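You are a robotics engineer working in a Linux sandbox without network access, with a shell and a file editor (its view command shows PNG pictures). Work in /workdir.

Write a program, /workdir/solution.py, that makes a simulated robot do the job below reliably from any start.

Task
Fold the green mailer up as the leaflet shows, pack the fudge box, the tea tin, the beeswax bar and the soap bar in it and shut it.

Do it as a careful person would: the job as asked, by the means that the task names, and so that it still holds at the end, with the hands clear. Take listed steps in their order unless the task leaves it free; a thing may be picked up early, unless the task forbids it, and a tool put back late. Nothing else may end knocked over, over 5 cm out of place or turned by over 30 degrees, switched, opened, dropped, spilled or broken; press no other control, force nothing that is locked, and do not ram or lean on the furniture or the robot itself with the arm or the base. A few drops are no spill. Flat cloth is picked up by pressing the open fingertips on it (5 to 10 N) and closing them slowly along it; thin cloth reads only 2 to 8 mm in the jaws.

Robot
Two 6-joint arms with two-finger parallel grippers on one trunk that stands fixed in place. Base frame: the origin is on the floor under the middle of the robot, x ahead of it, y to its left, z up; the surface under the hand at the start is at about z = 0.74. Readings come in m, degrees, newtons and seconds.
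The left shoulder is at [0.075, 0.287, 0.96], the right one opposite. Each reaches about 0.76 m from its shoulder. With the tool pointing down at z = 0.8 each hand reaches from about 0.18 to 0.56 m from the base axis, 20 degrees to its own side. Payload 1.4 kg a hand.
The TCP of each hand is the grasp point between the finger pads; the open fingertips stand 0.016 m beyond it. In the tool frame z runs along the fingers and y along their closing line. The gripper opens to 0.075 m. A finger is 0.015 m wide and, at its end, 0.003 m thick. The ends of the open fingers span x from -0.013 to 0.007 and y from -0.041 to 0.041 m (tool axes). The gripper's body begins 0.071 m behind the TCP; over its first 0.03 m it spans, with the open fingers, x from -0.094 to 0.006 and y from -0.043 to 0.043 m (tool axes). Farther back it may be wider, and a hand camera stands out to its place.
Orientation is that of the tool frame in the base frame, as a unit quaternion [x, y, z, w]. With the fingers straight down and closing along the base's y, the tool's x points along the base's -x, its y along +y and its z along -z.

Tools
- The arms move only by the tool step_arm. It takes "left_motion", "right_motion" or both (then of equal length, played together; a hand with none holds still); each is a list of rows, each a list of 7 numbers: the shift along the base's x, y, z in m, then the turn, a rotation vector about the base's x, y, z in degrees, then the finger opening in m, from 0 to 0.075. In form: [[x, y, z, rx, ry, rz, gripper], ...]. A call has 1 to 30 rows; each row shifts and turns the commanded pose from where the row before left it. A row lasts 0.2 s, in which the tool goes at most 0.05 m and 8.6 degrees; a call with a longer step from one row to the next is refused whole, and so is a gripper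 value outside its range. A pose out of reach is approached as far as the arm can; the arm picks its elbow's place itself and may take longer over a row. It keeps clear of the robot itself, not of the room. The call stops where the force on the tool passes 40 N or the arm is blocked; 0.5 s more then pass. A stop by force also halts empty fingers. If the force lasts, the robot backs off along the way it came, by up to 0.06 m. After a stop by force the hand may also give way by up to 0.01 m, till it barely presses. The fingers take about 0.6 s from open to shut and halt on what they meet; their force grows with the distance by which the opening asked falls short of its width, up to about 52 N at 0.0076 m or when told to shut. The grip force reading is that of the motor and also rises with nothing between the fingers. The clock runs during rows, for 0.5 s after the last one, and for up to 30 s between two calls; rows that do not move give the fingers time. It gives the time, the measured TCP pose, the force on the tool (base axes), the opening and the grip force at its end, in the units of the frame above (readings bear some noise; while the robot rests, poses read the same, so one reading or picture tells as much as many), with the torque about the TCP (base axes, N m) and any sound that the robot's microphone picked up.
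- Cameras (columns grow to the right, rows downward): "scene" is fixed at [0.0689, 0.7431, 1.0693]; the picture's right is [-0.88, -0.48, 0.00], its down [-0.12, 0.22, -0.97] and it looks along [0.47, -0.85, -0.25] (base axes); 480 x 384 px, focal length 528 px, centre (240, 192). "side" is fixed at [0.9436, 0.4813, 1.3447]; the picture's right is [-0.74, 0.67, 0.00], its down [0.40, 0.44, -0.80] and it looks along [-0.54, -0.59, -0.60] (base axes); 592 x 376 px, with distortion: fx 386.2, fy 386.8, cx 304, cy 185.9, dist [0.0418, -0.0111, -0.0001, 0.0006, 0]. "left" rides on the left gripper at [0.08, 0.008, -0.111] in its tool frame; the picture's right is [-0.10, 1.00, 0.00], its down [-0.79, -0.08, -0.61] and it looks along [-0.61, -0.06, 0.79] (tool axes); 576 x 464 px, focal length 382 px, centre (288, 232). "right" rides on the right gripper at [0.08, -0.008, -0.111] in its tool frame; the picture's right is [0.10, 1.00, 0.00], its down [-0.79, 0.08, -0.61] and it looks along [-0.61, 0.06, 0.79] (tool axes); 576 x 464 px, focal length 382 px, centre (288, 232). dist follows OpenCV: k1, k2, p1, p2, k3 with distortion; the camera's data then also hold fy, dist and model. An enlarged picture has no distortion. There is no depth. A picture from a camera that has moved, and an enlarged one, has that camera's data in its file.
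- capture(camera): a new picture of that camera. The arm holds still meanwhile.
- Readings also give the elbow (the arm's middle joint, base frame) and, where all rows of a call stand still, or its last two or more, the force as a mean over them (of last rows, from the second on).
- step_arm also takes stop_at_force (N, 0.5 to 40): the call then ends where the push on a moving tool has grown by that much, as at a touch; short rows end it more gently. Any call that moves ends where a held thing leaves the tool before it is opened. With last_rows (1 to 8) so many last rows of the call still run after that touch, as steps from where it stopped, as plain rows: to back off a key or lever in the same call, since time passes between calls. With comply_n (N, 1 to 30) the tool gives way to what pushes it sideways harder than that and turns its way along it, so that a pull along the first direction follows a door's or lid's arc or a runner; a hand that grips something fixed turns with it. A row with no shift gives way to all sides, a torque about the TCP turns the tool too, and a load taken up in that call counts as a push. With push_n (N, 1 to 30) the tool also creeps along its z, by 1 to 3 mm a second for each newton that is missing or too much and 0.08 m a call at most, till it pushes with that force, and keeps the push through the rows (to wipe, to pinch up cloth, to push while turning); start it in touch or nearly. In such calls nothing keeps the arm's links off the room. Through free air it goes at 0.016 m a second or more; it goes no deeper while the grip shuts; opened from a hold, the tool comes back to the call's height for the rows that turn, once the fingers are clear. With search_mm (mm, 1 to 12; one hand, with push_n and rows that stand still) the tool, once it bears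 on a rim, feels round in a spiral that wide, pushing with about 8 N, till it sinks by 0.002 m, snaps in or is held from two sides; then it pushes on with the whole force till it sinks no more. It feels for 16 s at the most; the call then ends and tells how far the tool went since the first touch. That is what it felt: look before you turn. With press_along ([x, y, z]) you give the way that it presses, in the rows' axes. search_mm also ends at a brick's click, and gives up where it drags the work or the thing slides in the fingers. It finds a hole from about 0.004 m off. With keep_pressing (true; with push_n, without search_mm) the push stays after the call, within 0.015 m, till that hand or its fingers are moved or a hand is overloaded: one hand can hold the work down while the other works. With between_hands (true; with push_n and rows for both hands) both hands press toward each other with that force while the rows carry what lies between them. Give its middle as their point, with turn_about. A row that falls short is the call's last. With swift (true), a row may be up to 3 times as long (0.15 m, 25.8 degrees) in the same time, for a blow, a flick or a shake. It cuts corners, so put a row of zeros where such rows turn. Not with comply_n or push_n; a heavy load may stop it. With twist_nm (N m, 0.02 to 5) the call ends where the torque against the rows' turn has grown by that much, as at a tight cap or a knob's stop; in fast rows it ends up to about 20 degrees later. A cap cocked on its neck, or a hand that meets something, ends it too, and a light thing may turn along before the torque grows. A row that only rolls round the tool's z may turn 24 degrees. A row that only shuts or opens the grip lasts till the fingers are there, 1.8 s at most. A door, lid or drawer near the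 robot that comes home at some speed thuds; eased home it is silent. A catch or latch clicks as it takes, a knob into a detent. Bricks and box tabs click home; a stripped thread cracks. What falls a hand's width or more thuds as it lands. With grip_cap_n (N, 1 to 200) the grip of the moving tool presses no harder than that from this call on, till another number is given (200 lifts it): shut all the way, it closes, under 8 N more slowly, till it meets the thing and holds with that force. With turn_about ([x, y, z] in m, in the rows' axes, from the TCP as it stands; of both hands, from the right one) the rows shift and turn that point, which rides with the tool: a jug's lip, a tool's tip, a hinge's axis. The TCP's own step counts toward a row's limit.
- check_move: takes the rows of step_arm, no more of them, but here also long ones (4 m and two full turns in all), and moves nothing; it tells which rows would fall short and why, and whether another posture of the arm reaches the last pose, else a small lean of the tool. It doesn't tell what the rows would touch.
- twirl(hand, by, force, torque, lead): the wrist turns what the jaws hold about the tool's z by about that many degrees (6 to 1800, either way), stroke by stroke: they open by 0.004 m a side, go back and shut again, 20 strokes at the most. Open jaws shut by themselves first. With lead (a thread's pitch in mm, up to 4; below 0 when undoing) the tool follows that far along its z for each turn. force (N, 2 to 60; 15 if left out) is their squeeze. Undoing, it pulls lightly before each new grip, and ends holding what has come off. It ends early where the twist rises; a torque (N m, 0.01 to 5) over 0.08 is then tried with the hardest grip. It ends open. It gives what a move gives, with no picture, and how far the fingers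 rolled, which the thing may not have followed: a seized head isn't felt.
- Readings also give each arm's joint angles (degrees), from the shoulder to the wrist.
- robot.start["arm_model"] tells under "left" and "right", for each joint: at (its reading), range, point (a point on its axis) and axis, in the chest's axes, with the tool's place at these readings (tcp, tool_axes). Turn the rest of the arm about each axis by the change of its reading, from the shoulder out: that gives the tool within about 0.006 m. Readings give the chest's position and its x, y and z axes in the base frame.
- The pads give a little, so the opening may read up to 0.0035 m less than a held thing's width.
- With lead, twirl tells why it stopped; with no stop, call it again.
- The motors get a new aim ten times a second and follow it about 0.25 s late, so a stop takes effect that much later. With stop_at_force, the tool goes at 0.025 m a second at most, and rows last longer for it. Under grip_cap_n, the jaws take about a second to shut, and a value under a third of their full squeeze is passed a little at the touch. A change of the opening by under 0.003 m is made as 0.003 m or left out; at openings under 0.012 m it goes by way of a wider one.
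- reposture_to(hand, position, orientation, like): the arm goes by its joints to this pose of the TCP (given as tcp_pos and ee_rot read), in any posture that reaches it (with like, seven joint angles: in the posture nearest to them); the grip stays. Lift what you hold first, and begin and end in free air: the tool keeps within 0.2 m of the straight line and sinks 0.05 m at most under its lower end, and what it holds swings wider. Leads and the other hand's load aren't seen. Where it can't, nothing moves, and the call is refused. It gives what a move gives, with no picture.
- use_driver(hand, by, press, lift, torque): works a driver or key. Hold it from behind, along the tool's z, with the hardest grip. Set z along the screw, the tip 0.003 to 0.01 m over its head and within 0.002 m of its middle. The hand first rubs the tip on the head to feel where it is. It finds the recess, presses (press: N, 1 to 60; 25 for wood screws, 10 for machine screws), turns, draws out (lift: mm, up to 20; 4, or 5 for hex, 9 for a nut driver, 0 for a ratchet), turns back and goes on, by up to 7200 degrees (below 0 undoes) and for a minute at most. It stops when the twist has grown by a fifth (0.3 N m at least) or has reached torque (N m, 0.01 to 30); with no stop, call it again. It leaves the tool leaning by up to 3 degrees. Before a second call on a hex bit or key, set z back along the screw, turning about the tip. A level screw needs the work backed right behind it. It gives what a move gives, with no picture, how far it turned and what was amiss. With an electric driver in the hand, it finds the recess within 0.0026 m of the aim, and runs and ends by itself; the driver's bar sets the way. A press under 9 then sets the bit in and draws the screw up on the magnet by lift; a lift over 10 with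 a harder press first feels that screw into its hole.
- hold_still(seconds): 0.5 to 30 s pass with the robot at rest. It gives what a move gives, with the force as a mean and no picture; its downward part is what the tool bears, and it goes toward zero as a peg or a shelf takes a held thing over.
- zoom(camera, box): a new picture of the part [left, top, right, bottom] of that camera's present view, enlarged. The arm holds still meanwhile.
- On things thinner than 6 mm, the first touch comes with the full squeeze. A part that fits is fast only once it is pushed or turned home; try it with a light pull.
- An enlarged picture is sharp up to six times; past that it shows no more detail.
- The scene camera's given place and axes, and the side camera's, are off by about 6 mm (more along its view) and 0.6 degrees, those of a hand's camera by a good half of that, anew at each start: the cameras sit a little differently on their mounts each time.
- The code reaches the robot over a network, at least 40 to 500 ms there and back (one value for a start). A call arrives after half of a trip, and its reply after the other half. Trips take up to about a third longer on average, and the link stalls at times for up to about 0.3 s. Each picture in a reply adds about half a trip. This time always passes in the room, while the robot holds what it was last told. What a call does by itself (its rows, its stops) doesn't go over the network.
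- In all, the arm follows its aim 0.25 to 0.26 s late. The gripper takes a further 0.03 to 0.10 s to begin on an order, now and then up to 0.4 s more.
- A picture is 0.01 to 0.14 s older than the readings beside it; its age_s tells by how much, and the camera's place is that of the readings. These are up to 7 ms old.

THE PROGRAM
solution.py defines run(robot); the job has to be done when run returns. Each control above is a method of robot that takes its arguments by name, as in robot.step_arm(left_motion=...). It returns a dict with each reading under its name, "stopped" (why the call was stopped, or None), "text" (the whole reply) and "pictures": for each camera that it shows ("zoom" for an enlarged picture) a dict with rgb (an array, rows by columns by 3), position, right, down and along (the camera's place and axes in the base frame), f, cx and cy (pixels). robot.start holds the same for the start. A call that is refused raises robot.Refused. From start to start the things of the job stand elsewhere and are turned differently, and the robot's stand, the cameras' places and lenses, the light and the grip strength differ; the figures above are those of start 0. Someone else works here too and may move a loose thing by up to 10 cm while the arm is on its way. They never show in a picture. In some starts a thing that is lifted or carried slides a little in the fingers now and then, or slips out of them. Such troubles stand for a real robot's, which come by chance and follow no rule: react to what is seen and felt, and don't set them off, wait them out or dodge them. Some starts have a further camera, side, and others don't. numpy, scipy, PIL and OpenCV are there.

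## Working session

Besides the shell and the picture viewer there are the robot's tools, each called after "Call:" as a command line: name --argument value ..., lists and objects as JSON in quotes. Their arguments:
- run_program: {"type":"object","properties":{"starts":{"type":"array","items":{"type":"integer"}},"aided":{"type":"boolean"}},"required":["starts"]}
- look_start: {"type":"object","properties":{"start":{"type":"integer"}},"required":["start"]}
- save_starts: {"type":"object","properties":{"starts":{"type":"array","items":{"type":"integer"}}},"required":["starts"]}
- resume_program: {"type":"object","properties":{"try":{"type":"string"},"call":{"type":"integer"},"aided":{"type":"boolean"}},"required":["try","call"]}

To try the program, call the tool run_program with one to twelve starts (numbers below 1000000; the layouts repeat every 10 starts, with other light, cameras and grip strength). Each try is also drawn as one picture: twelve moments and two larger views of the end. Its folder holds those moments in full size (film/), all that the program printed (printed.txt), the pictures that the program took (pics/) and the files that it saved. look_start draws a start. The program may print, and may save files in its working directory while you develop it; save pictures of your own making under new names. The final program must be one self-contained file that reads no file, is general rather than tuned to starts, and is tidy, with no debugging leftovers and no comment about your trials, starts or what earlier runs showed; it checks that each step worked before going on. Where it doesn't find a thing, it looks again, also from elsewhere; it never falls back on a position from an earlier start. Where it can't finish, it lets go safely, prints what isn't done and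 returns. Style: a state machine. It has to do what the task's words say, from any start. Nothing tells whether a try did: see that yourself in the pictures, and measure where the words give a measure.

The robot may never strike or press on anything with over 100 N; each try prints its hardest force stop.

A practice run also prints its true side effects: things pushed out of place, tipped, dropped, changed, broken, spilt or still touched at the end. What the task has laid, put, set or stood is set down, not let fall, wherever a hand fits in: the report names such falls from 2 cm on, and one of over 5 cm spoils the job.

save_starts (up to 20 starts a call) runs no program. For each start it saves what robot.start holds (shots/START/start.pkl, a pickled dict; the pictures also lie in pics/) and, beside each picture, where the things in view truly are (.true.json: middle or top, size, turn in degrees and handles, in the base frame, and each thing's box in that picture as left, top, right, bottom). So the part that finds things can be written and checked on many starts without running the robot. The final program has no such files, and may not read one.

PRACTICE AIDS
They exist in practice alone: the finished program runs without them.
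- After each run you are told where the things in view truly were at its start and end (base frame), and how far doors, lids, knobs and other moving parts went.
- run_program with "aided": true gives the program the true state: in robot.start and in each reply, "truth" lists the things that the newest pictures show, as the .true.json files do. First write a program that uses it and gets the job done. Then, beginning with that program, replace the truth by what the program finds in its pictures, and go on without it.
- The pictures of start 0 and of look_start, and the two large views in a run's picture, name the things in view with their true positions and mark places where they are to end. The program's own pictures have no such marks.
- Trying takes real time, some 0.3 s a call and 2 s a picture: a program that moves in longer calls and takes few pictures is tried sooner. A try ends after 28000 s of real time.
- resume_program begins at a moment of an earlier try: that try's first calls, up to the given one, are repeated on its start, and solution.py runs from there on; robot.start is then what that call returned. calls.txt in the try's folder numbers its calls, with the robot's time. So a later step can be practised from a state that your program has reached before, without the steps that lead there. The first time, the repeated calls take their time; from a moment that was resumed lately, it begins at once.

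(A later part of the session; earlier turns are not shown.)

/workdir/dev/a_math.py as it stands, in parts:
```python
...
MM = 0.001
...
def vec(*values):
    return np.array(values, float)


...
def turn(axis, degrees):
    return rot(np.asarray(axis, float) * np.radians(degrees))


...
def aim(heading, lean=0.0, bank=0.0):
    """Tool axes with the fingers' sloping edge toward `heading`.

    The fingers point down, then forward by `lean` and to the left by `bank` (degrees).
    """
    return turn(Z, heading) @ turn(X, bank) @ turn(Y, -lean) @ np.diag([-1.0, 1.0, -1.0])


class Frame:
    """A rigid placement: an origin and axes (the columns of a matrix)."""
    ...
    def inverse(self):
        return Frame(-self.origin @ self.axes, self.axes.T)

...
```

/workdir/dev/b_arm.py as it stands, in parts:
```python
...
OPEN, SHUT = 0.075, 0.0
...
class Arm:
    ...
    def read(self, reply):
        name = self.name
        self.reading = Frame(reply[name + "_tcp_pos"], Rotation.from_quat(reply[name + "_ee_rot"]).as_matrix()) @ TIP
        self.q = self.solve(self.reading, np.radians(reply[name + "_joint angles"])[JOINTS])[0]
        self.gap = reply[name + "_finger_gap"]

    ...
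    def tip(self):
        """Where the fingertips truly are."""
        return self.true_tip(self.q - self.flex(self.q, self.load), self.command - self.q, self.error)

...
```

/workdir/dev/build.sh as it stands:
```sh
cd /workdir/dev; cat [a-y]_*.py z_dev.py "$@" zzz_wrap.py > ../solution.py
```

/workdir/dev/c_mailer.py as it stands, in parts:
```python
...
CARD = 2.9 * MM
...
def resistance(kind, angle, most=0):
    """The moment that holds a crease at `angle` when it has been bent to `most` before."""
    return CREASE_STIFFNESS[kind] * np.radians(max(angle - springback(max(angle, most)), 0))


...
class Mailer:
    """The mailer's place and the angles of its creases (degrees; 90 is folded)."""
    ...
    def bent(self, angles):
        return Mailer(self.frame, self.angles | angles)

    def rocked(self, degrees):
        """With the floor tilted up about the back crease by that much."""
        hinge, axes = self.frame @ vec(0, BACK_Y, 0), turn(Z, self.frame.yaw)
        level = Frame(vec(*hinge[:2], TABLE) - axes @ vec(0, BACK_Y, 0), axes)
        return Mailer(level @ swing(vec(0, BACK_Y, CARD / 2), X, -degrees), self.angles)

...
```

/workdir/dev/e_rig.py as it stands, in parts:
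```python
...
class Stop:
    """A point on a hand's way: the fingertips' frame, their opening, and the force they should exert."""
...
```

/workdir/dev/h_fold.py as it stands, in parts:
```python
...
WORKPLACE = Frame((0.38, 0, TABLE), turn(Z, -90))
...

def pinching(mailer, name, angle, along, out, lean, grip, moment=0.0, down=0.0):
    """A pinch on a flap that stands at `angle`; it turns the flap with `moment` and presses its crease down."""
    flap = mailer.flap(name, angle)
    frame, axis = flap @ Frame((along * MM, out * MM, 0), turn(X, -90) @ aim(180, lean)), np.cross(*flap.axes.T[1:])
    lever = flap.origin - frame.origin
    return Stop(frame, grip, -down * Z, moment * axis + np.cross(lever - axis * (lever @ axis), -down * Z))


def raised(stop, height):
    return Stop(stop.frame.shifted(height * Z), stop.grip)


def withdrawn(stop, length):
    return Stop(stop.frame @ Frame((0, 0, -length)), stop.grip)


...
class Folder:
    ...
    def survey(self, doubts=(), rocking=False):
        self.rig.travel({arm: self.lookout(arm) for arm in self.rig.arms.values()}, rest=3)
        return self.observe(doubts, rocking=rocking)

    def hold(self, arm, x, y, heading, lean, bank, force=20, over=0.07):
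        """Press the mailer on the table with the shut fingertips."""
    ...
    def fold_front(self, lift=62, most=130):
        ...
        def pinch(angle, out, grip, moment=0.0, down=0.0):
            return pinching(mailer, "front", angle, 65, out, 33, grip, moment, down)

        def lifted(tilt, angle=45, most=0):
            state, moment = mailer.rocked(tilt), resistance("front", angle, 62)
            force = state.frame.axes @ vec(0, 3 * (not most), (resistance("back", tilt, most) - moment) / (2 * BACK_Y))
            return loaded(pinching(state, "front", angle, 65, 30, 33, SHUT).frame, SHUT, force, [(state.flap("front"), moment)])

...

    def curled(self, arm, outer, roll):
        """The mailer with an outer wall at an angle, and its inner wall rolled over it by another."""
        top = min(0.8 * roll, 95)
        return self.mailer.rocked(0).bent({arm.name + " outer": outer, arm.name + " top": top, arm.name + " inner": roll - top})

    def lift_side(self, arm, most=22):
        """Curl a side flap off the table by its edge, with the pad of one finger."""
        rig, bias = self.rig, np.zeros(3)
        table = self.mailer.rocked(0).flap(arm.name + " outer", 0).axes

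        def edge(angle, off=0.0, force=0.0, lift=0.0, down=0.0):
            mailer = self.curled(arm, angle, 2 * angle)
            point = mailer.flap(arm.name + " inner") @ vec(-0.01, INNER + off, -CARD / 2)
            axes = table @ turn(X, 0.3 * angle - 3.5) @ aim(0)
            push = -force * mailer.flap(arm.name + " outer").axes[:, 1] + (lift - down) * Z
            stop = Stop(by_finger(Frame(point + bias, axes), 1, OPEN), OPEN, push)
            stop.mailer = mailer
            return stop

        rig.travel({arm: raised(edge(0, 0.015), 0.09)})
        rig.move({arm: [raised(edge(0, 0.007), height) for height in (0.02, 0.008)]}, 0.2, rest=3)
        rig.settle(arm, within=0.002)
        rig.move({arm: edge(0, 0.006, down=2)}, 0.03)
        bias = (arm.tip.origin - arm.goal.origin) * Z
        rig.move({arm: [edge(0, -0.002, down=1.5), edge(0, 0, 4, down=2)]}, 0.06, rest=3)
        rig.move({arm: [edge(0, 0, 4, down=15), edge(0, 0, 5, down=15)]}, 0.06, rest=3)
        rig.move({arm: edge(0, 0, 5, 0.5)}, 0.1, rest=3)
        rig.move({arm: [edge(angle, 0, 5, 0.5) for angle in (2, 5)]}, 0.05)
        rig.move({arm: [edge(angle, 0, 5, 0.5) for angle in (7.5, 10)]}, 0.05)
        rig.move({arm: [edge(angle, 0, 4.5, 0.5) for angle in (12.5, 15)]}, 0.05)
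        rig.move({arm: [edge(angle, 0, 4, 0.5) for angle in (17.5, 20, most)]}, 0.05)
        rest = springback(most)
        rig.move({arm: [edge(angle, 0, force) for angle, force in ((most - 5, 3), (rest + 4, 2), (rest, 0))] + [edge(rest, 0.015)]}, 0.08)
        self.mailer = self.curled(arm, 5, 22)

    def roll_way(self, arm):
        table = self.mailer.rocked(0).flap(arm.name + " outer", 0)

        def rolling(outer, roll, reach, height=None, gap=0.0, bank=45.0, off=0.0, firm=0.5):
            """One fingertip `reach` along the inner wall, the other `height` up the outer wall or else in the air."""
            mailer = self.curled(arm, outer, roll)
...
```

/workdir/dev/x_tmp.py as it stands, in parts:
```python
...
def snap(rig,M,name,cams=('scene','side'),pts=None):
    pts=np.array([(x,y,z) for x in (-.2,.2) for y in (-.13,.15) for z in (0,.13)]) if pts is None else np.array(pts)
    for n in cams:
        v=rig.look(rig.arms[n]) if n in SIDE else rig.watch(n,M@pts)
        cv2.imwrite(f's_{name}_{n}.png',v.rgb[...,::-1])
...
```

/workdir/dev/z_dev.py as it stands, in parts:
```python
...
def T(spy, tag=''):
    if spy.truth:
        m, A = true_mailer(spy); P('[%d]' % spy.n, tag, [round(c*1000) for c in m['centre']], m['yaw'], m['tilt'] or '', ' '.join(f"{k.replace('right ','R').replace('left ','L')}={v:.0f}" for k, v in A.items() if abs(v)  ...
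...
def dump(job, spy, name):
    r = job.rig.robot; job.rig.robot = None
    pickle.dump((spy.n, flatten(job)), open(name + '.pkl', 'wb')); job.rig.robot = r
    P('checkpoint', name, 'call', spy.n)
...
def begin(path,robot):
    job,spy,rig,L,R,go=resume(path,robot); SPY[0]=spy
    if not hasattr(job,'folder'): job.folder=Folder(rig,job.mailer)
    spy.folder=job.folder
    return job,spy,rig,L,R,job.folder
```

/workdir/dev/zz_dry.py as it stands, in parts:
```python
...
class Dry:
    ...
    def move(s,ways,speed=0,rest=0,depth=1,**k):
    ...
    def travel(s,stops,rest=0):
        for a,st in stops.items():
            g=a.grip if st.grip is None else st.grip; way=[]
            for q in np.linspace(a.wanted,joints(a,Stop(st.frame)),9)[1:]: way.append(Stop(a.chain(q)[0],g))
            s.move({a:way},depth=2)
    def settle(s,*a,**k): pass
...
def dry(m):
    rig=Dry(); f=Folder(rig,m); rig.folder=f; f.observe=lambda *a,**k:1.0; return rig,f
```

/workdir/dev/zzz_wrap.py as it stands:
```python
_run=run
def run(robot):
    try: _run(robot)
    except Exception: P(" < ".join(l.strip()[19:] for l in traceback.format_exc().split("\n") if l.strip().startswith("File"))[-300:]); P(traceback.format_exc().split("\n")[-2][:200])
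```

```bash
/workdir/log | sed 's/L[a-z]* ear=[0-9]*//g; s/\[38[0-9], -[0-9]*, 741\] -9[01].0//' | cut -c1-200 | tail -n +6
```

```text
[241] r at [209.1 -12.6  13. ] miss [ 1.  -2.6  2.7] r0 g75.0     back=61 front=79 Rfront ear=82
[244] r at [207.3  -7.    5.5] miss [0.2 2.9 3.2] r1 g75.0 P [-0.4 -0.3 -3.6]     back=61 front=79 Rfront ear=82
[245] r at [201.8  -9.3   6.5] miss [0.7 0.7 1. ] r0 g75.0 P [-3.9 -0.2 -1.9]     back=61 front=79 Rfront ear=82 Rback ear=77
[246] r at [201.7  -9.    5.8] miss [0.8 0.6 0.4] r0 g75.0 P [ -5.   -0.2 -14.5]     back=61 front=79 Rfront ear=82 Rback ear=77
[247] r at [202.1 -10.4   4.6] miss [ 1.  -0.4 -0.8] r0 g75.0 P [-4.9 -0.2  0.9]     back=61 front=79 Rfront ear=82 Rback ear=77
[248] r at [199.8 -10.5  28.2] miss [ 0.9 -0.5  1.1] r1 g75.0 P [-4.7  0.1 -1. ]   Rinner=5 Rtop=5 Router=6   Rfront ear=82 back=61 front=79 Rback ear=77
[249] r at [191.8 -10.8  49. ] miss [-0.2 -0.8  1.2] r1 g75.0 P [-4.5 -0.1 -1.2]   Rinner=11 Rtop=12   Router=10 Rfront ear=82 back=61 front=79 Rback ear=77
[250] r at [162.8  -8.3  68. ] miss [-17.9   1.7   1.8] r4 g75.0 P [-1.3  0.1 -1.2]     Rfront ear=82 Rback ear=77 back=61 front=79
[251] r at [136.9  -4.   89.3] miss [-21.9   6.    2.9] r5 g75.0 P [ 0.  -0.3 -1.1]     Rfront ear=82 Rback ear=77 back=61 front=79
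[252] r at [205.8 -10.6  45.9] miss [-3.4 -0.6  0.5] r1 g75.0     back=61 front=79 Rfront ear=82
checkpoint l call 252
[253] r at [256.2  -7.5  28.4] miss [1.3 0.5 0. ] r1 g0.0     back=61 front=79
[254] r at [222.6  -7.3  18.4] miss [0.3 0.7 1. ] r0 g0.0     back=61 front=79 Rfront ear=82
[255] r at [198.   -5.1  69.8] miss [-4.8  2.9  7.7] r2 g12.0 P [-0.8 -0.5 -0.9]     back=61 front=79 Rfront ear=82
[256] r at [179.8  -7.6  82.5] miss [-6.6  0.4  8.7] r2 g22.1 P [-1.4  0.2 -1.4]     back=61 front=79 Rfront ear=82 Rback ear=77
[257] r at [160.4  -9.6  87.2] miss [-7.5 -1.6  7.5] r2 g35.1 P [-1.1  0.  -0.9]     Rfront ear=82 back=61 front=79 Rback ear=77
[258] r at [141.8 -10.8  84.6] miss [-6.9 -2.8  2.2] r1 g48.1 P [ 1.5 -1.1  1.4]     Rfront ear=82 Rback ear=77 back=61 front=79
[259] r at [117.8 -13.4  82.8] miss [-5.4 -5.4 -1.4] r1 g54.2 P [ 1.9 -1.4  1.4]   Rfront ear=82   Rback ear=77 back=61 front=79
[260] r at [ 96.7 -15.   70.9] miss [-1.8 -7.1 -6.3] r2 g62.2 P [ 1.5 -0.9  1.5]   Rfront ear=82   Rback ear=77 back=61 front=79
[261] r at [ 93.  -23.1  44.5] miss [  7.8 -15.2 -17.6] r4 g62.2 P [ 1.2 -0.9  2.8]   Rfront ear=82   Rback ear=77 back=61 front=79
[262] r at [104.8 -29.   30.9] miss [ 21.2 -21.1 -20.5] r7 g56.3 P [-0.8  0.1  1.1]   Rfront ear=82   Rback ear=77 back=61 front=79
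[263] r at [100.9 -25.5  26.6] miss [ 15.  -17.6 -14.5] r5 g47.3 P [-0.7 -0.1  0.9]   Rfront ear=82   Rback ear=77 back=61 front=79
[264] r at [ 99.7 -22.2  23.3] miss [ 10.  -14.3  -9.8] r4 g40.1 P [-1.1  0.5 -0.6]   Rfront ear=82   Rback ear=77 back=61 front=79
[265] r at [100.3 -18.8  20. ] miss [  6.3 -10.8  -6.6] r3 g31.3 P [-1.3  0.5 -1. ]   Rfront ear=82   Rback ear=77 back=61 front=79
[266] r at [104.  -14.8  16.8] miss [ 5.1 -6.8 -5. ] r2 g21.2 P [-1.   0.   0.5]   Rfront ear=83   Rback ear=77 back=61 front=79
[267] r at [105.7 -13.   15. ] miss [ 2.2 -5.  -4.8] r2 g12.4 P [-1.2  0.1  0.9]   Rfront ear=86   Rback ear=77 back=61 front=79
[268] r at [105.1 -12.5  14.7] miss [ 1.6 -4.5 -5.2] r2 g2.1   Rfront ear=91   Rback ear=77 back=61 front=79
[269] r at [105.2 -12.6  14.7] miss [ 1.6 -4.6 -5.2] r2 g30.0   Rfront ear=82   Rback ear=77 back=61 front=79
[270] r at [101.6 -37.1  84.4] miss [-2.  -0.7  0.6] r0 g30.0   Rfront ear=82   back=61 front=79 Rback ear=77
```

```bash
cd /workdir/dev; python3 - <<'E'
s=open('h_fold.py').read()
s=s.replace('''def pinching(mailer, name, angle, along, out, lean, grip, moment=0.0, down=0.0):
    """A pinch on a flap that stands at `angle`; it turns the flap with `moment` and presses its crease down."""
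    flap = mailer.flap(name, angle)
    frame, axis = flap @ Frame((along * MM, out * MM, 0), turn(X, -90) @ aim(180, lean)), np.cross(*flap.axes.T[1:])
''','''def pinching(mailer, arm, angle, along, out, lean, grip, moment=0.0, down=0.0):
    """A pinch on the front wall, which stands at `angle`; it turns the wall with `moment` and presses its crease down."""
    flap = mailer.flap("front", angle)
    frame = flap @ Frame((-arm.side * along * MM, out * MM, 0), turn(X, -90) @ aim(90 - 90 * arm.side, lean))
    axis = np.cross(*flap.axes.T[1:])
''')
s=s.replace('pinching(mailer, "front", angle, 65','pinching(mailer, arm, angle, 65').replace('pinching(state, "front", angle','pinching(state, arm, angle')
i=s.index("    def lift_side(")
s=s[:i]+'''    def rolling(self, arm, outer, roll, reach, height=None, gap=0.0, bank=45.0, off=0.0, firm=0.5, tilt=0.0, along=-8):
        """One fingertip `reach` along the inner wall, the other `height` up the outer wall or else in the air."""
        mailer = self.curled(arm, outer, roll).rocked(tilt)
        floor, wall, flap = (mailer.flap(arm.name + name, angle) for name, angle in ((" outer", 0), (" outer", None), (" inner", None)))
        upper = flap @ vec(along * MM, reach * MM, -CARD / 2 - off * MM)
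        force = firm * resistance("side", min(0.7 * roll, 90)) / ((reach + 3) * MM) * flap.axes[:, 2]
        axis = np.cross(*wall.axes.T[1:])
        if height is None:
            lower = upper + gap * MM * floor.axes @ turn(X, -bank)[:, 1]
            support = 0 * force
        else:
            lower = wall @ vec(along * MM, height * MM, -CARD / 2)
            moment = firm * resistance("side", outer) - np.cross(upper - wall.origin, force) @ axis
            support = max(moment, 0) / 0.055 * wall.axes[:, 2]
            _, across, up = (lower - upper) @ floor.axes
            bank = max(np.degrees(np.arctan2(-up, across)), 0)
        frame = Frame((upper + lower) / 2, floor.axes @ turn(X, -bank) @ aim(0, 24))
        torque = np.cross(upper - frame.origin, force) + np.cross(wall @ vec(0, 0.055, 0) - frame.origin, support)
        stop = Stop(frame, np.linalg.norm(upper - lower), force + support, torque)
        stop.mailer = mailer
        return stop

    def get_under_side(self, arm, tilt=22):
        """Tilt the mailer by its front wall with the other hand, and put a finger under the side flap."""
        rig, other, mailer = self.rig, self.rig.other(arm), self.mailer.rocked(0)

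        def pinch(tilt, angle, grip):
            stop = pinching(mailer.rocked(tilt), other, angle, 55, 38, 25, grip)
            stop.mailer = mailer.rocked(tilt).bent({"front": angle})
            return stop

        def under(reach, off, outer=0, tilt=tilt, along=-25):
            return self.rolling(arm, outer, 0.7 * outer, reach, off=off, firm=0, tilt=tilt, along=along)

        now = mailer.angles["front"]
        rig.travel({other: raised(withdrawn(pinch(0, now, 0.04), 0.045), 0.03), arm: raised(under(95, 0), 0.06)})
        rig.move({other: withdrawn(pinch(0, now, 0.04), 0.04), arm: under(90, 8)}, 0.15, rest=2)
        rig.settle(other, arm, within=0.003)
        rig.move({other: pinch(0, now, 0.04)}, 0.1)
        rig.move({other: pinch(0, now, SHUT)}, rest=4)
        rig.move({other: [pinch(tilt / 2, 88, SHUT), pinch(tilt, 90, SHUT)]}, 0.08, rest=2)
        rig.move({arm: [under(72, 24), under(47, 24)]}, 0.08)
        rig.move({other: [pinch(tilt / 2, 91, SHUT), pinch(0, 92, SHUT)], arm: [under(46, 17, 7, tilt / 2, -20), under(45, 11, 14, 0, -15)]}, 0.06, rest=2)
        rig.move({other: pinch(0, 89, 0.03)}, rest=3)
        rig.move({other: raised(withdrawn(pinch(0, 89, 0.03), 0.04), 0.03)}, 0.15, rest=0)
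        self.mailer = self.curled(arm, 14, 10).bent({"front": 88})

    def roll_side(self, arm):
        rig = self.rig
        way = [dict(outer=30, roll=22, reach=42, gap=12, off=4), dict(outer=42, roll=28, reach=38, gap=22, bank=46, off=4),
               dict(outer=54, roll=34, reach=35, gap=35, bank=48, off=3), dict(outer=66, roll=40, reach=35, gap=48, bank=50, off=3),
               dict(outer=76, roll=48, reach=38, gap=56, bank=50, off=2), dict(outer=84, roll=60, reach=42, gap=68, bank=44, off=1)]
        way = [self.rolling(arm, **pose) for pose in way]
        way += [self.rolling(arm, *pose) for pose in ((88, 80, 44, 42), (90, 100, 45, 42), (90, 120, 45, 38), (90, 136, 45, 32),
                                                      (90, 150, 45, 26), (90, 164, 45, 21), (90, 176, 45, 19))]
        for stop in way:
            rig.move({arm: stop}, 0.08)
        rig.move({arm: Stop(way[-1].frame, SHUT)}, rest=4)
        rig.move({arm: Stop(way[-1].frame, 0.03)}, rest=3)
        rig.move({arm: withdrawn(Stop(way[-1].frame, 0.03), 0.07)}, 0.1)
        self.mailer = self.curled(arm, 90, 180)
'''
open('h_fold.py','w').write(s)
E
cat > /tmp/c2.py <<'E'
exec(open('/workdir/dev/zz_dry.py').read())
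rig,f=dry(Mailer(WORKPLACE,{'front':79,'back':61,'left front ear':82,'right front ear':82,'left back ear':80,'right back ear':77}))
f.get_under_side(R); print(R.tip.origin); f.hold(L,58, 8, 90, 29, -10, 18, 0.1);  f.roll_side(R)
for p in [(0,0,90,8,22,-25),(0,0,47,24,22,-25),(7,5,46,17,11,-20),(14,10,45,11,0,-15)]:
    print((WORKPLACE.inverse()@f.rolling(R,*p[:3],off=p[3],tilt=p[4],along=p[5]).frame.origin)*1000)
E
sh /workdir/dry
```

```text
get_under_side:310 l [0]-1:front/finger
get_under_side:311 l [0]-1:front/finger [1]-1:front/finger
get_under_side:312 r [1]-1:right inner/finger
get_under_side:313 l [0]-1:front/finger [1]-1:front/finger
get_under_side:313 r [0]-1:right inner/finger [1]0:right inner/finger
[ 0.4 -0.2  0.8]
hold:94 l [0]7:left front ear/rail,10:floor/finger [1]7:left front ear/rail,10:floor/finger
roll_side:327 r [0]0:right inner/finger
roll_side:327 r [0]3:right inner/finger
roll_side:327 r [0]6:right inner/finger
roll_side:327 r [0]9:right inner/finger
roll_side:327 r [0]10:right inner/finger
roll_side:327 r [0]9:right inner/finger
roll_side:327 r [0]2:right front ear/finger,5:right outer/finger,8:right inner/finger
roll_side:327 r ,3:right outer/finger,7:right top/finger
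roll_side:327 r other 37@0 [0]0:right front ear/finger,1:right outer/finger,2:right top/finger
roll_side:327 r other 30@0 [0]0:right front ear/finger,0:right outer/finger,1:right top/finger
roll_side:327 r other 32@0 [0]0:right front ear/finger,0:right outer/finger,1:right top/finger
roll_side:327 r other 35@0 ,0:right outer/finger,1:right top/finger
roll_side:327 r ,0:right inner/finger,0:right outer/finger
roll_side:329 r [0]3:right front ear/finger
[267.8 -21.9  27. ]
[224.8 -27.9  12.1]
[226.  -18.3  18.4]
[221.6 -15.   26. ]
```

```bash
cd /workdir/dev; python3 - <<'E'
s=open('h_fold.py').read()
s=s.replace("def get_under_side(self, arm, tilt=22)","def get_under_side(self, arm, tilt=25)")
s=s.replace("[under(72, 24), under(47, 24)]","[under(75, 28), under(48, 28)]").replace("under(46, 17, 7,","under(47, 20, 8,").replace("under(45, 11, 14,","under(45, 14, 16,")
open('h_fold.py','w').write(s)
E
cat > e6.py <<'E'
def run(robot):
    job,spy,rig,L,R,f=begin('058*/e',robot)
    f.get_under_side(R); f.hold(L,58, 8, 90, 29, -10, 18, 0.1); dump(job,spy,'l'); f.roll_side(R)
    snap(rig,f.mailer.frame,'a',('side','right'),[(x,y,z) for x in (0,.15) for y in (-.08,.08) for z in (0,.08)])
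E
sh build.sh e6.py
```

```text
(no output)
```

Call:
resume_program --try "058_start0" --call 236 --aided true

```text
start 0: the program ran to its end; ended at 532 s after 32 calls; force stops 0; side effects: gift mailer is still touched; gift mailer right inner is still touched; picture: runs/063_start0/film.png
truly, at the start (base frame, m): green mailer middle [0.453, 0.0, 0.741], turned -147.0 degrees; fudge box middle [0.4, 0.282, 0.749], turned -10.0 degrees; green mailer inside top [0.455, -0.003, 0.743], turned -147.0 degrees; tea tin middle [0.587, 0.245, 0.749], turned 179.0 degrees; beeswax bar middle [0.386, -0.454, 0.748], turned -100.0 degrees; soap bar middle [0.293, -0.324, 0.749], turned 179.0 degrees; green mailer right back ear middle [0.393, -0.154, 0.741], turned to 0.0 degrees (shut 90.0, open 0.0); green mailer right lid wing middle [0.459, -0.23, 0.741], turned to 0.0 degrees (shut 90.0, open 0.0); green mailer right inner wall middle [0.278, -0.114, 0.741], turned to 0.0 degrees (shut 90.0, open 0.0); green mailer right wall top middle [0.306, -0.095, 0.741], turned to 0.0 degrees (shut 90.0, open 0.0); green mailer right front ear middle [0.287, 0.007, 0.741], turned to -0.0 degrees (shut 90.0, open 0.0); green mailer right outer wall middle [0.335, -0.076, 0.741], turned to 0.0 degrees (shut 90.0, open 0.0); green mailer front wall middle [0.399, 0.082, 0.741], turned to 0.0 degrees (shut 90.0, open 0.0); green mailer back wall middle [0.506, -0.082, 0.741], turned to -0.0 degrees (shut 90.0, open 0.0); green mailer lid middle [0.559, -0.162, 0.741], turned to 0.0 degrees (shut 90.0, open 0.0); green mailer tuck flap middle [0.61, -0.24, 0.741], turned to -0.0 degrees (shut 90.0, open 0.0)
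truly, at the end (base frame, m): green mailer middle [0.377, 0.01, 0.741], turned -89.0 degrees; fudge box middle [0.4, 0.282, 0.749], turned -10.0 degrees; green mailer inside top [0.381, 0.01, 0.743], turned -89.0 degrees; tea tin middle [0.587, 0.245, 0.749], turned 179.0 degrees; beeswax bar middle [0.386, -0.454, 0.748], turned -100.0 degrees; soap bar middle [0.289, -0.339, 0.749], turned 159.0 degrees; green mailer right inner wall middle [0.38, -0.095, 0.816], turned to -3.3 degrees (shut 90.0, open 0.0); green mailer right wall top middle [0.38, -0.125, 0.799], turned to 91.2 degrees (shut 90.0, open 0.0); green mailer right front ear middle [0.331, -0.09, 0.78], turned to 101.3 degrees (shut 90.0, open 0.0); green mailer right outer wall middle [0.38, -0.113, 0.769], turned to 61.9 degrees (shut 90.0, open 0.0); green mailer back wall middle [0.462, 0.012, 0.767], turned to 54.9 degrees (shut 90.0, open 0.0); green mailer left back ear middle [0.435, 0.121, 0.783], turned to 79.5 degrees (shut 90.0, open 0.0); green mailer left front ear middle [0.327, 0.118, 0.78], turned to 81.5 degrees (shut 90.0, open 0.0); green mailer front wall middle [0.301, 0.008, 0.771], turned to 70.7 degrees (shut 90.0, open 0.0); green mailer left outer wall middle [0.374, 0.15, 0.742], turned to 0.4 degrees (shut 90.0, open 0.0); green mailer right back ear middle [0.439, -0.089, 0.783], turned to 99.3 degrees (shut 90.0, open 0.0)
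truly, parts that move: green mailer right back ear turns from 90 (shut) to 0 (open) degrees: 0 at the start, 0 to 172 on the way, 99.3 at the end; green mailer right lid wing turns from 90 (shut) to 0 (open) degrees: 0 at the start, 0 to 0 on the way, 0 at the end; green mailer right inner wall turns from 90 (shut) to 0 (open) degrees: 0 at the start, -18.9 to 13 on the way, -3.3 at the end; green mailer right wall top turns from 90 (shut) to 0 (open) degrees: 0 at the start, 0 to 162.5 on the way, 91.2 at the end; green mailer right front ear turns from 90 (shut) to 0 (open) degrees: -0 at the start, -0 to 172 on the way, 101.3 at the end; green mailer right outer wall turns from 90 (shut) to 0 (open) degrees: 0 at the start, 0 to 110 on the way, 61.9 at the end; green mailer front wall turns from 90 (shut) to 0 (open) degrees: 0 at the start, 0 to 89.4 on the way, 70.7 at the end; green mailer back wall turns from 90 (shut) to 0 (open) degrees: -0 at the start, -0 to 65.6 on the way, 54.9 at the end
```

```bash
/workdir/log | sed 's/L[a-z]* ear=[0-9]*//g; s/\[38[0-9], -[0-9]*, 741\] -9[01].0//' | cut -c1-220
```

```text
/workdir/runs/063_start0
[237] travel lr    front=79  Rfront ear=82
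[238] l at [-72.2 -79.9  74.4] miss [-0.3  0.9  0. ] r1 g39.7 ; r at [268.9 -23.2  33.3] miss [ 1.1 -2.8  1.8] r0 g0.0    front=79  Rfront ear=82
[241] l at [-55.9 -72.5  37.3] miss [-0.9  1.3 -1.4] r1 g39.7    front=79  back=61 Rfront ear=82
[242] l at [-55.3 -71.6  37.7] miss [-0.3  2.2 -1. ] r1 g2.3 [385, -7, 742] -92.0   front=80  back=61 Rfront ear=82
[243] l at [-53.8 -37.2  90.8] miss [ 1.2  0.8 -1.3] r1 g2.3 [391, -8, 770] -92.0 25  front=89  back=61
[244] r at [227.4 -28.1  14.5] miss [1.6 0.8 1.1] r0 g0.0 [391, -8, 770] -92.0 25  front=89  Rfront ear=82 back=61
[245] l at [-54.8 -61.6  43.1] miss [0.2 3.6 3.7] r1 g2.3 ; r at [224.1 -15.6  28.2] miss [ 2.3 -0.6 -0.2] r1 g0.0 [389, -6, 744] -90.0 2 Rinner=5  front=89 Rtop=6 Router=11 Rfront ear=82  Rback ear=77
[246] l at [-53.6 -65.6  41.9] miss [1.4 1.6 2.4] r0 g30.4 [388, 4, 759] -91.0 15 Rinner=2 front=84  Rtop=2 Router=3 Rfront ear=82  Rback ear=77
[247] l at [-70.1 -67.  109.2] miss [1.8 0.8 3.5] r0 g30.4 [380, 7, 762] -90.0 18  front=82 Rfront ear=82  Rback ear=77
[248] travel l [380, 7, 762] -90.0 18  front=82  back=60 Rfront ear=82
[249] l at [-51.8   8.4  14.5] miss [ 0.9  0.9 -1.4] r0 g0.0 [379, 8, 750] -89.0 6 Rinner=2 Rtop=2 back=60   front=82 Router=5 Rfront ear=82
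[250] l at [-52.7   7.6   7.7] miss [0.1 0.6 2. ] r0 g0.0 P [  1.1   0.8 -19.7] [377, 9, 741] -89.0  Rinner=4 back=61  Rtop=4  front=82 Router=8 Rfront ear=82
checkpoint l call 250
[251] r at [204.9  -4.7  64.7] miss [3.2 3.3 1.5] r1 g12.0 P [-3.6  0.9 -0.7] [377, 10, 741] -89.0  Rinner=13 Rtop=14 back=61   front=82 Router=20 Rfront ear=82
[252] r at [183.3  -3.8  81.2] miss [-0.4  4.2  5.8] r1 g21.6 P [-3.2  0.5 -1.1] [377, 10, 741] -89.0  Rinner=9 Rtop=10 back=61   front=82 Router=39 Rfront ear=82 Rback ear=77
[253] r at [162.2  -5.7  86.2] miss [-1.5  2.3  5.6] r1 g34.7 P [-3.2  0.5 -1. ] [377, 10, 741] -89.0  Rinner=8 Rtop=8 back=61   Router=54 front=82 Rfront ear=82 Rback ear=77
[254] r at [140.7  -8.   83. ] miss [-2.5 -0.1  1.1] r1 g47.7 P [-0.  -0.5  0.6] [377, 10, 741] -89.0  Rinner=6 Rtop=7 Router=69 back=61  Rfront ear=85  front=82 Rback ear=78
[255] r at [118.7 -11.5  77.7] miss [-1.8 -3.5 -2.8] r1 g55.6 P [ 0.8 -1.   1.1] [377, 10, 741] -89.0  Rtop=6 Rinner=5 Router=84 Rfront ear=88 back=61   Rback ear=87 front=82
[256] r at [108.8  -8.4  67.5] miss [ 6.2 -0.4 -4.5] r2 g67.4 P [-3.8  0.1 -2.5] [377, 10, 741] -89.0  Rtop=12 Router=93 Rinner=9 Rfront ear=114 back=61  Rback ear=97  front=82
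[257] r at [88.4 -8.  63.4] miss [ 1.7 -0.1  2.6] r0 g60.3 P [-3.7  1.3 -6.1] [378, 10, 741] -89.0  Rtop=37 Router=102 Rinner=11 Rfront ear=148 back=63 Rback ear=122   front=74
[258] r at [79.2 -7.5 59.6] miss [-4.3  0.4  8.2] r2 g54.2 P [-2.2  2.8 -9.7] [378, 10, 741] -89.0  Rtop=67 Router=107 Rinner=8 Rfront ear=150 back=66  Rback ear=148  front=68
[259] r at [72.8 -7.6 55.3] miss [-13.1   0.3  14.1] r3 g46.8 P [ -1.    4.  -12.9] [378, 10, 741] -89.0  Rtop=92 Router=110 Rinner=8 Rfront ear=162 back=62  Rback ear=162  front=63
[260] r at [66.2 -4.5 41.4] miss [-23.4   3.4   8.3] r5 g40.1 P [ 2.3  1.2 -5.4] [378, 10, 741] -89.0  Rtop=110 Router=109 Rinner=8 Rfront ear=172 back=61  Rback ear=172  front=64
[261] r at [66.  -4.5 40.3] miss [-27.9   3.4  13.7] r5 g33.8 P [ 1.2  3.  -8.4] [378, 10, 741] -89.0  Rtop=115 Router=108 Rinner=4 Rfront ear=172 back=61  Rback ear=172  front=62
[262] r at [72.3 -4.8 41.4] miss [-26.6   3.2  19.6] r5 g25.0 P [ -0.1   5.  -12.4] [378, 10, 741] -89.0  Rtop=133 Router=105 Rinner=-3 Rfront ear=172 back=54  Rback ear=171  front=59
[263] r at [81.4 -4.7 43.8] miss [-22.2   3.3  23.9] r5 g17.2 P [ -1.5   6.5 -15.7] [378, 10, 741] -89.0  Rtop=154 Router=96 Rinner=-12 Rfront ear=171 back=54   Rback ear=168 front=67
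[264] r at [83.8 -4.8 44.2] miss [-19.7   3.2  24.4] r4 g14.9 [378, 10, 741] -89.0  Rtop=162 Router=94 Rinner=-19 Rfront ear=170 back=54   Rback ear=167 front=68
[265] r at [88.5 -3.7 30.5] miss [-15.1   4.3  10.6] r3 g29.8 [378, 10, 741] -89.0  Router=79 Rtop=151 Rfront ear=165 back=54  Rback ear=163  front=68
[266] r at [101.2 -36.1  85.6] miss [-2.3  0.3  1.8] r0 g29.8 [377, 10, 741] -89.0  Rinner=-3 Rtop=91 Rfront ear=102 Router=62 back=55   front=71 Rback ear=100
```

```bash
cd /workdir/dev; python3 - <<'E'
s=open('h_fold.py').read()
i=s.index("    def curled(")
s=s[:i]+'''    def curled(self, arm, outer, roll):
        """The mailer with an outer wall at an angle, and its inner wall rolled over it by another."""
        top = np.interp(roll, [0, 20, 110, 180], [0, 10, 100, 90])
        return self.mailer.rocked(0).bent({arm.name + " outer": outer, arm.name + " top": top, arm.name + " inner": roll - top})

    def rolling(self, arm, outer, roll, reach=45, bank=45.0, gap=0.0, off=0.0, force=0.0, tilt=0.0, along=-8):
        """The upper fingertip `reach` along the inner wall of a side flap, pushing on its outer face."""
        mailer = self.curled(arm, outer, roll).rocked(tilt)
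        flap, axes = mailer.flap(arm.name + " inner"), mailer.flap(arm.name + " outer", 0).axes @ turn(X, -bank)
        tip, push = flap @ vec(along * MM, reach * MM, -CARD / 2 - off * MM), force * flap.axes[:, 2]
        frame = Frame(tip + gap * MM / 2 * axes[:, 1], axes @ aim(0, 24))
        stop = Stop(frame, gap * MM, push, np.cross(tip - frame.origin, push))
        stop.mailer = mailer
        return stop

    def front_pinch(self, arm, grip, angle=92, tilt=0.0, down=0.0):
        stop = pinching(self.mailer.rocked(tilt), arm, angle, 55, 38, 25, grip, 0.012 * down, down)
        stop.mailer = self.mailer.rocked(tilt).bent({"front": angle})
        return stop

    def get_under_side(self, arm, tilt=25):
        """Tilt the mailer by its front wall with the other hand, and put a finger under the side flap."""
        rig, other = self.rig, self.rig.other(arm)

        def under(reach, off, outer=0, tilt=tilt, along=-25):
            return self.rolling(arm, outer, outer, reach, off=off, tilt=tilt, along=along)

        ready = self.front_pinch(other, 0.04, self.mailer.angles["front"])
        rig.travel({other: raised(withdrawn(ready, 0.045), 0.03), arm: raised(under(95, 0), 0.06)})
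        rig.move({other: withdrawn(ready, 0.04), arm: under(90, 8)}, 0.15, rest=2)
        rig.settle(other, arm, within=0.003)
        rig.move({other: ready}, 0.1)
        rig.move({other: Stop(ready.frame, SHUT)}, rest=4)
        rig.move({other: [self.front_pinch(other, SHUT, 88, tilt / 2), self.front_pinch(other, SHUT, 90, tilt)]}, 0.08, rest=2)
        rig.move({arm: [under(75, 28), under(48, 28)]}, 0.08)
        rig.move({other: [self.front_pinch(other, SHUT, 91, tilt / 2), self.front_pinch(other, SHUT), self.front_pinch(other, SHUT, down=12)],
                  arm: [under(47, 22, 6, tilt / 2, -20), under(45, 15, 12, 0, -15), under(45, 12, 14, 0, -15)]}, 0.06, rest=2)
        self.mailer = self.mailer.bent({"front": 92})

    def roll_side(self, arm):
        rig = self.rig
        # outer, roll, reach, bank, gap, off, force
        way = [(30, 16, 44, 45, 0, 5, 1.2), (50, 16, 44, 45, 12, 4, 1.2), (70, 16, 44, 45, 30, 3, 1.2), (88, 18, 45, 45, 50, 3, 1.5),
               (90, 40, 45, 45, 65, 3, 3), (90, 62, 45, 42, 70, 3, 3), (90, 85, 45, 30, 68, 2, 3), (90, 105, 45, 20, 62, 2, 3),
               (90, 122, 45, 12, 55, 1, 3), (90, 138, 45, 6, 47, 1, 3), (90, 152, 45, 3, 36, 0, 3), (90, 165, 45, 0, 25, 0, 2), (90, 176, 45, 0, 14, 0, 0)]
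        way = [self.rolling(arm, *pose) for pose in way]
        for stop in way:
            rig.move({arm: stop}, 0.08)
        rig.move({arm: Stop(way[-1].frame, SHUT)}, rest=4)
        rig.move({arm: Stop(way[-1].frame, 0.03)}, rest=3)
        rig.move({arm: withdrawn(Stop(way[-1].frame, 0.03), 0.07)}, 0.1)
        self.mailer = self.curled(arm, 90, 180)
'''
open('h_fold.py','w').write(s)
E
cat > /tmp/c2.py <<'E'
exec(open('/workdir/dev/zz_dry.py').read())
rig,f=dry(Mailer(WORKPLACE,{'front':79,'back':61,'left front ear':90,'right front ear':90,'left back ear':90,'right back ear':90}))
f.get_under_side(R);  f.roll_side(R)
E
sh /workdir/dry
cat > e6.py <<'E'
def run(robot):
    job,spy,rig,L,R,f=begin('058*/e',robot)
    f.get_under_side(R); dump(job,spy,'l'); f.roll_side(R)
    snap(rig,f.mailer.frame,'a',('side','right'),[(x,y,z) for x in (0,.15) for y in (-.08,.08) for z in (0,.08)])
E
sh build.sh e6.py
```

```text
get_under_side:298 l [0]-1:front/finger
get_under_side:299 l [0]-1:front/finger [1]-1:front/finger
get_under_side:300 r [1]1:right inner/finger
get_under_side:301 l [0]-1:front/finger [1]-1:front/finger [2]-1:front/finger
get_under_side:301 r [0]3:right inner/finger [1]1:right inner/finger [2]1:right inner/finger
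roll_side:313 r [0]-1:right inner/finger
roll_side:313 r [0]3:right inner/finger
roll_side:313 r [0]5:right inner/finger
roll_side:313 r [0]8:right inner/finger
roll_side:313 r [0]10:right inner/finger
roll_side:313 r [0]9:right inner/finger,9:right outer/finger
roll_side:313 r [0]7:right inner/finger,8:right outer/finger
roll_side:313 r [0]6:right inner/finger,8:right outer/finger
roll_side:313 r [0]4:right inner/finger,6:right outer/finger,8:right top/finger
roll_side:313 r [0]2:right inner/finger,4:right outer/finger,5:right top/finger
roll_side:313 r [0]1:right inner/finger,2:right outer/finger,2:right top/finger
roll_side:314 r [0]0:right front ear/finger
```

Call:
resume_program --try "058_start0" --call 236 --aided true

```text
start 0: the program ran to its end; ended at 518 s after 21 calls; force stops 1, the hardest at 51 N; side effects: gift mailer front is still touched; gift mailer right inner is still touched; picture: runs/064_start0/film.png
truly, at the start (base frame, m): green mailer middle [0.453, 0.0, 0.741], turned -147.0 degrees; fudge box middle [0.4, 0.282, 0.749], turned -10.0 degrees; green mailer inside top [0.455, -0.003, 0.743], turned -147.0 degrees; tea tin middle [0.587, 0.245, 0.749], turned 179.0 degrees; beeswax bar middle [0.386, -0.454, 0.748], turned -100.0 degrees; soap bar middle [0.293, -0.324, 0.749], turned 179.0 degrees; green mailer right back ear middle [0.393, -0.154, 0.741], turned to 0.0 degrees (shut 90.0, open 0.0); green mailer right lid wing middle [0.459, -0.23, 0.741], turned to 0.0 degrees (shut 90.0, open 0.0); green mailer right inner wall middle [0.278, -0.114, 0.741], turned to 0.0 degrees (shut 90.0, open 0.0); green mailer right wall top middle [0.306, -0.095, 0.741], turned to 0.0 degrees (shut 90.0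, open 0.0); green mailer right front ear middle [0.287, 0.007, 0.741], turned to -0.0 degrees (shut 90.0, open 0.0); green mailer right outer wall middle [0.335, -0.076, 0.741], turned to 0.0 degrees (shut 90.0, open 0.0); green mailer front wall middle [0.399, 0.082, 0.741], turned to 0.0 degrees (shut 90.0, open 0.0); green mailer back wall middle [0.506, -0.082, 0.741], turned to -0.0 degrees (shut 90.0, open 0.0); green mailer lid middle [0.559, -0.162, 0.741], turned to 0.0 degrees (shut 90.0, open 0.0); green mailer tuck flap middle [0.61, -0.24, 0.741], turned to -0.0 degrees (shut 90.0, open 0.0)
truly, at the end (base frame, m): green mailer middle [0.391, 0.003, 0.742], turned -89.0 degrees; fudge box middle [0.4, 0.282, 0.749], turned -10.0 degrees; green mailer inside top [0.395, 0.003, 0.743], turned -89.0 degrees; tea tin middle [0.587, 0.245, 0.749], turned 179.0 degrees; beeswax bar middle [0.386, -0.454, 0.748], turned -100.0 degrees; soap bar middle [0.289, -0.339, 0.749], turned 159.0 degrees; green mailer right inner wall middle [0.393, -0.072, 0.814], turned to 68.9 degrees (shut 90.0, open 0.0); green mailer right wall top middle [0.393, -0.104, 0.808], turned to 14.6 degrees (shut 90.0, open 0.0); green mailer left front ear middle [0.353, 0.111, 0.771], turned to 81.4 degrees (shut 90.0, open 0.0); green mailer right outer wall middle [0.393, -0.105, 0.773], turned to 90.5 degrees (shut 90.0, open 0.0); green mailer front wall middle [0.325, 0.002, 0.773], turned to 90.8 degrees (shut 90.0, open 0.0); green mailer right front ear middle [0.357, -0.102, 0.771], turned to 92.3 degrees (shut 90.0, open 0.0); green mailer right back ear middle [0.446, -0.096, 0.782], turned to 99.9 degrees (shut 90.0, open 0.0); green mailer left outer wall middle [0.389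, 0.143, 0.742], turned to 0.2 degrees (shut 90.0, open 0.0); green mailer left back ear middle [0.443, 0.114, 0.782], turned to 79.5 degrees (shut 90.0, open 0.0); green mailer left wall top middle [0.388, 0.178, 0.742], turned to 0.0 degrees (shut 90.0, open 0.0)
truly, parts that move: green mailer right back ear turns from 90 (shut) to 0 (open) degrees: 0 at the start, 0 to 99.9 on the way, 99.9 at the end; green mailer right lid wing turns from 90 (shut) to 0 (open) degrees: 0 at the start, 0 to 0 on the way, 0 at the end; green mailer right inner wall turns from 90 (shut) to 0 (open) degrees: 0 at the start, 0 to 79.7 on the way, 68.9 at the end; green mailer right wall top turns from 90 (shut) to 0 (open) degrees: 0 at the start, 0 to 23.2 on the way, 14.6 at the end; green mailer right front ear turns from 90 (shut) to 0 (open) degrees: -0 at the start, -0 to 121.4 on the way, 92.3 at the end; green mailer right outer wall turns from 90 (shut) to 0 (open) degrees: 0 at the start, 0 to 91.3 on the way, 90.5 at the end; green mailer front wall turns from 90 (shut) to 0 (open) degrees: 0 at the start, 0 to 91 on the way, 90.8 at the end; green mailer back wall turns from 90 (shut) to 0 (open) degrees: -0 at the start, -0 to 61.2 on the way, 61.2 at the end
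```

```bash
/workdir/log | sed 's/L[a-z]* ear=[0-9]*//g; s/, 741\]/]/' | cut -c1-220 | tail -n +7
```

```text
[244] r at [227.5 -27.5  14.3] miss [1.7 1.4 0.9] r1 g0.0 [391, -8, 770] -92.0 25  front=89  Rfront ear=82 back=61
[245] l at [-56.5 -62.   39.1] miss [-1.5  3.3 -0.3] r1 g2.5 P [  0.2  -0.3 -11.7] ; r at [225.  -15.4  26.8] miss [ 3.4 -0.4 -1.5] r1 g0.0 [387, -4] -90.0  Rinner=7  front=91 Rtop=8 Router=10 Rfront ear=82  Rback ear=77
checkpoint l call 245
[246] r at [202.9 -11.   64.2] miss [-0.3 -2.9  0.1] r0 g0.0 P [-1.6  0.3  0.2] [388, -3] -90.0  Rinner=14  front=90 Rtop=20 Router=19 Rfront ear=83  Rback ear=77
[247] r at [177.1  -8.   91.5] miss [-2.2 -0.   2.6] r1 g12.0 P [-1.1 -0.3  0. ] [388, -3, 742] -90.0  Rinner=7  front=91 Rtop=15 Router=45 Rfront ear=88 Rback ear=77 
[248] r at [147.9  -8.7 102.4] miss [-1.4 -0.7  2.4] r1 g29.8 P [-1.6  0.5 -1.3] [388, -3, 742] -90.0  Rinner=7 Rtop=15  front=91 Router=66 Rfront ear=89 Rback ear=77 
[249] r at [117.6  -8.1  98. ] miss [-1.7 -0.1  0.3] r1 g49.8 P [ 0.7 -0.5  0.6] [388, -3, 742] -90.0  Rinner=7 Rtop=14  front=91 Router=86 Rfront ear=89 Rback ear=87 
[250] r at [100.9  -8.9  85.1] miss [-1.7 -1.   0.6] r1 g65.1 P [-0.4 -0.6 -0.9] [388, -3] -90.0  Rtop=23 Rinner=15  Router=90 Rfront ear=90 front=91 Rback ear=94 
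[251] r at [91.3 -8.3 71.8] miss [-0.3 -0.3  1.6] r0 g71.2 P [-1.8  0.4 -3.1] [388, -2] -90.0  Rtop=14 Rinner=51 Rfront ear=90 Router=90  front=91 Rback ear=94 
[252] r at [85.9 -4.4 67.5] miss [-1.2  3.5 10.9] r2 g68.0 P [ -4.9   4.2 -11.8] [391, 1] -89.0  Rtop=8 Rinner=70 Router=91 Rfront ear=109  front=91 Rback ear=95 
[253] r at [82.8 -4.  68.9] miss [-3.9  3.9 23.8] r4 g61.9 P [ -7.2   8.7 -22.6] [391, 2] -89.0  Rtop=8 Rinner=74 Router=91 Rfront ear=117  front=91 Rback ear=97 
[254] r at [81.  -4.5 68. ] miss [-8.4  3.5 31.9] r4 g54.6 P [ -5.8  10.6 -27.2] [391, 3] -89.0  Rtop=8 Rinner=75 Rfront ear=118 Router=91  front=91 Rback ear=98 
[255] r at [76.4 -5.  69.6] miss [-16.9   2.9  40. ] r5 g46.4 P [ -3.8  12.3 -30.5] [391, 3] -89.0  Rinner=77 Rtop=8 Rfront ear=118  Router=91 front=91 Rback ear=99 
[256] r at [78.8 -2.5 69.9] miss [-18.6   5.4  45.8] r5 g39.3 P [ -3.1  13.6 -33. ] [391, 3] -89.0  Rinner=80 Rtop=6  Rfront ear=121 Router=91 front=91 Rback ear=100 
   [257] stops so far: 1, the hardest at 51 N | stopped in row 2 (right hand): the force on the tool passed its limit at 51 N (the readings are from after the stop); the commanded pose is now the measured one
 line 1464, in run <  line 1460, in run <  line 1266, in roll_side <  line 1435, in _logged <  line 700, in move <  line 720, in play <  line 676, in send
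<run_path>.Trouble: the arm stopped short: stopped in row 2 (right hand): the force on the tool passed its limit at 51 N (the readings are from after the stop); the commanded pose is now the measured 
```

```bash
cd /workdir/dev; python3 - <<'E'
s=open('h_fold.py').read()
i=s.index("    def roll_side(")
s=s[:i]+'''    def raise_side(self, arm):
        """Swing a side flap up and let it sink back, so that it stays off the table."""
        rig, other = self.rig, self.rig.other(arm)
        rig.move({arm: [self.rolling(arm, outer, 16, 44, off=4, force=1.2) for outer in (30, 50, 70, 86)]}, 0.1)
        rig.move({arm: [self.rolling(arm, 65, 10, 44, off=4), self.rolling(arm, 45, 5, 44, off=6), self.rolling(arm, 30, 0, 50, off=12)]}, 0.1)
        rig.move({other: [self.front_pinch(other, SHUT, 91, down=3), self.front_pinch(other, SHUT, 89)]}, rest=2)
        free = self.front_pinch(other, 0.03, 89)
        rig.move({other: free}, rest=3)
        rig.move({other: raised(withdrawn(free, 0.04), 0.03), arm: self.rolling(arm, 30, 0, 85, off=15)}, 0.15, rest=0)
        self.mailer = self.curled(arm, 38, 5).bent({"front": 88})

    def back_pinch(self, arm, grip, wall=92, ear=90, down=0.0):
        mailer = self.mailer.rocked(0).bent({"back": wall, arm.name + " back ear": ear})
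        frame = mailer.flap(arm.name + " back ear") @ Frame((0.04, 0.043, 0), turn(X, -90) @ turn(Y, 46) @ aim(0))
        stop = Stop(frame, grip, -down * Z)
        stop.mailer = mailer
        return stop

    def hold_back_wall(self, arm):
        """Pull the back wall upright by an ear, and press that ear on the floor."""
        rig, wall, ear = self.rig, self.mailer.angles["back"], self.mailer.angles[arm.name + " back ear"]
        ready = self.back_pinch(arm, 0.04, wall, ear)
        rig.travel({arm: raised(withdrawn(ready, 0.05), 0.02)})
        rig.move({arm: withdrawn(ready, 0.04)}, 0.15, rest=2)
        rig.settle(arm, within=0.003)
        rig.move({arm: ready}, 0.1)
        rig.move({arm: Stop(ready.frame, SHUT)}, rest=4)
        rig.move({arm: [self.back_pinch(arm, SHUT, (wall + 90) / 2, (ear + 90) / 2, 2), self.back_pinch(arm, SHUT, down=4),
                        self.back_pinch(arm, SHUT, down=14)]}, 0.08, rest=2)
        self.mailer = self.mailer.bent({"back": 91, arm.name + " back ear": 90})

    def roll_side(self, arm):
        rig = self.rig
        # outer, roll, reach, bank, gap, off, force
        way = [(50, 16, 44, 45, 12, 4, 1.2), (70, 16, 44, 45, 30, 3, 1.2), (88, 18, 45, 45, 50, 3, 1.5),
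               (90, 40, 45, 45, 65, 3, 3), (90, 62, 45, 42, 70, 3, 3), (90, 85, 45, 30, 68, 2, 3), (90, 105, 45, 20, 62, 2, 3),
               (90, 122, 45, 12, 55, 1, 3), (90, 138, 45, 6, 47, 1, 3), (90, 152, 45, 3, 36, 0, 3), (90, 165, 45, 0, 25, 0, 2), (90, 176, 45, 0, 14, 0, 0)]
        way = [self.rolling(arm, *pose) for pose in way]
        for stop in way:
            rig.move({arm: stop}, 0.08)
        rig.move({arm: Stop(way[-1].frame, SHUT)}, rest=4)
        rig.move({arm: Stop(way[-1].frame, 0.03)}, rest=3)
        rig.move({arm: withdrawn(Stop(way[-1].frame, 0.03), 0.07)}, 0.1)
        self.mailer = self.curled(arm, 90, 180)
'''
open('h_fold.py','w').write(s)
E
cat > /tmp/c2.py <<'E'
exec(open('/workdir/dev/zz_dry.py').read())
rig,f=dry(Mailer(WORKPLACE,{'front':79,'back':61,'left front ear':82,'right front ear':90,'left back ear':80,'right back ear':90}))
f.get_under_side(R); f.raise_side(R); f.survey(); f.hold_back_wall(L); rig.travel({R:raised(f.rolling(R,30,0,85,off=15),.03)}); rig.move({R:f.rolling(R,30,0,45,off=12)}); f.roll_side(R)
E
sh /workdir/dry | grep -v "^get_under"
```

```text
raise_side:308 r [0]-1:right inner/finger [1]3:right inner/finger [2]6:right inner/finger [3]8:right inner/finger
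raise_side:309 r [0]4:right inner/finger [1]1:right inner/finger [2]3:right inner/finger
raise_side:310 l [0]-1:front/finger [1]-1:front/finger
hold_back_wall:332 l body 5@2  ,7:left front ear/finger ,7:left front ear/finger
<module>:3 r [0]1:right inner/finger
roll_side:344 r [0]3:right inner/finger
roll_side:344 r [0]5:right inner/finger
roll_side:344 r [0]8:right inner/finger
roll_side:344 r [0]10:right inner/finger
roll_side:344 r [0]9:right inner/finger,9:right outer/finger
roll_side:344 r [0]7:right inner/finger,8:right outer/finger
roll_side:344 r [0]6:right inner/finger,8:right outer/finger
roll_side:344 r [0]4:right inner/finger,6:right outer/finger,8:right top/finger
roll_side:344 r [0]2:right inner/finger,4:right outer/finger,5:right top/finger
roll_side:344 r [0]1:right inner/finger,2:right outer/finger,2:right top/finger
roll_side:345 r ,0:right back ear/finger
roll_side:346 r [0]10:right outer/finger
```

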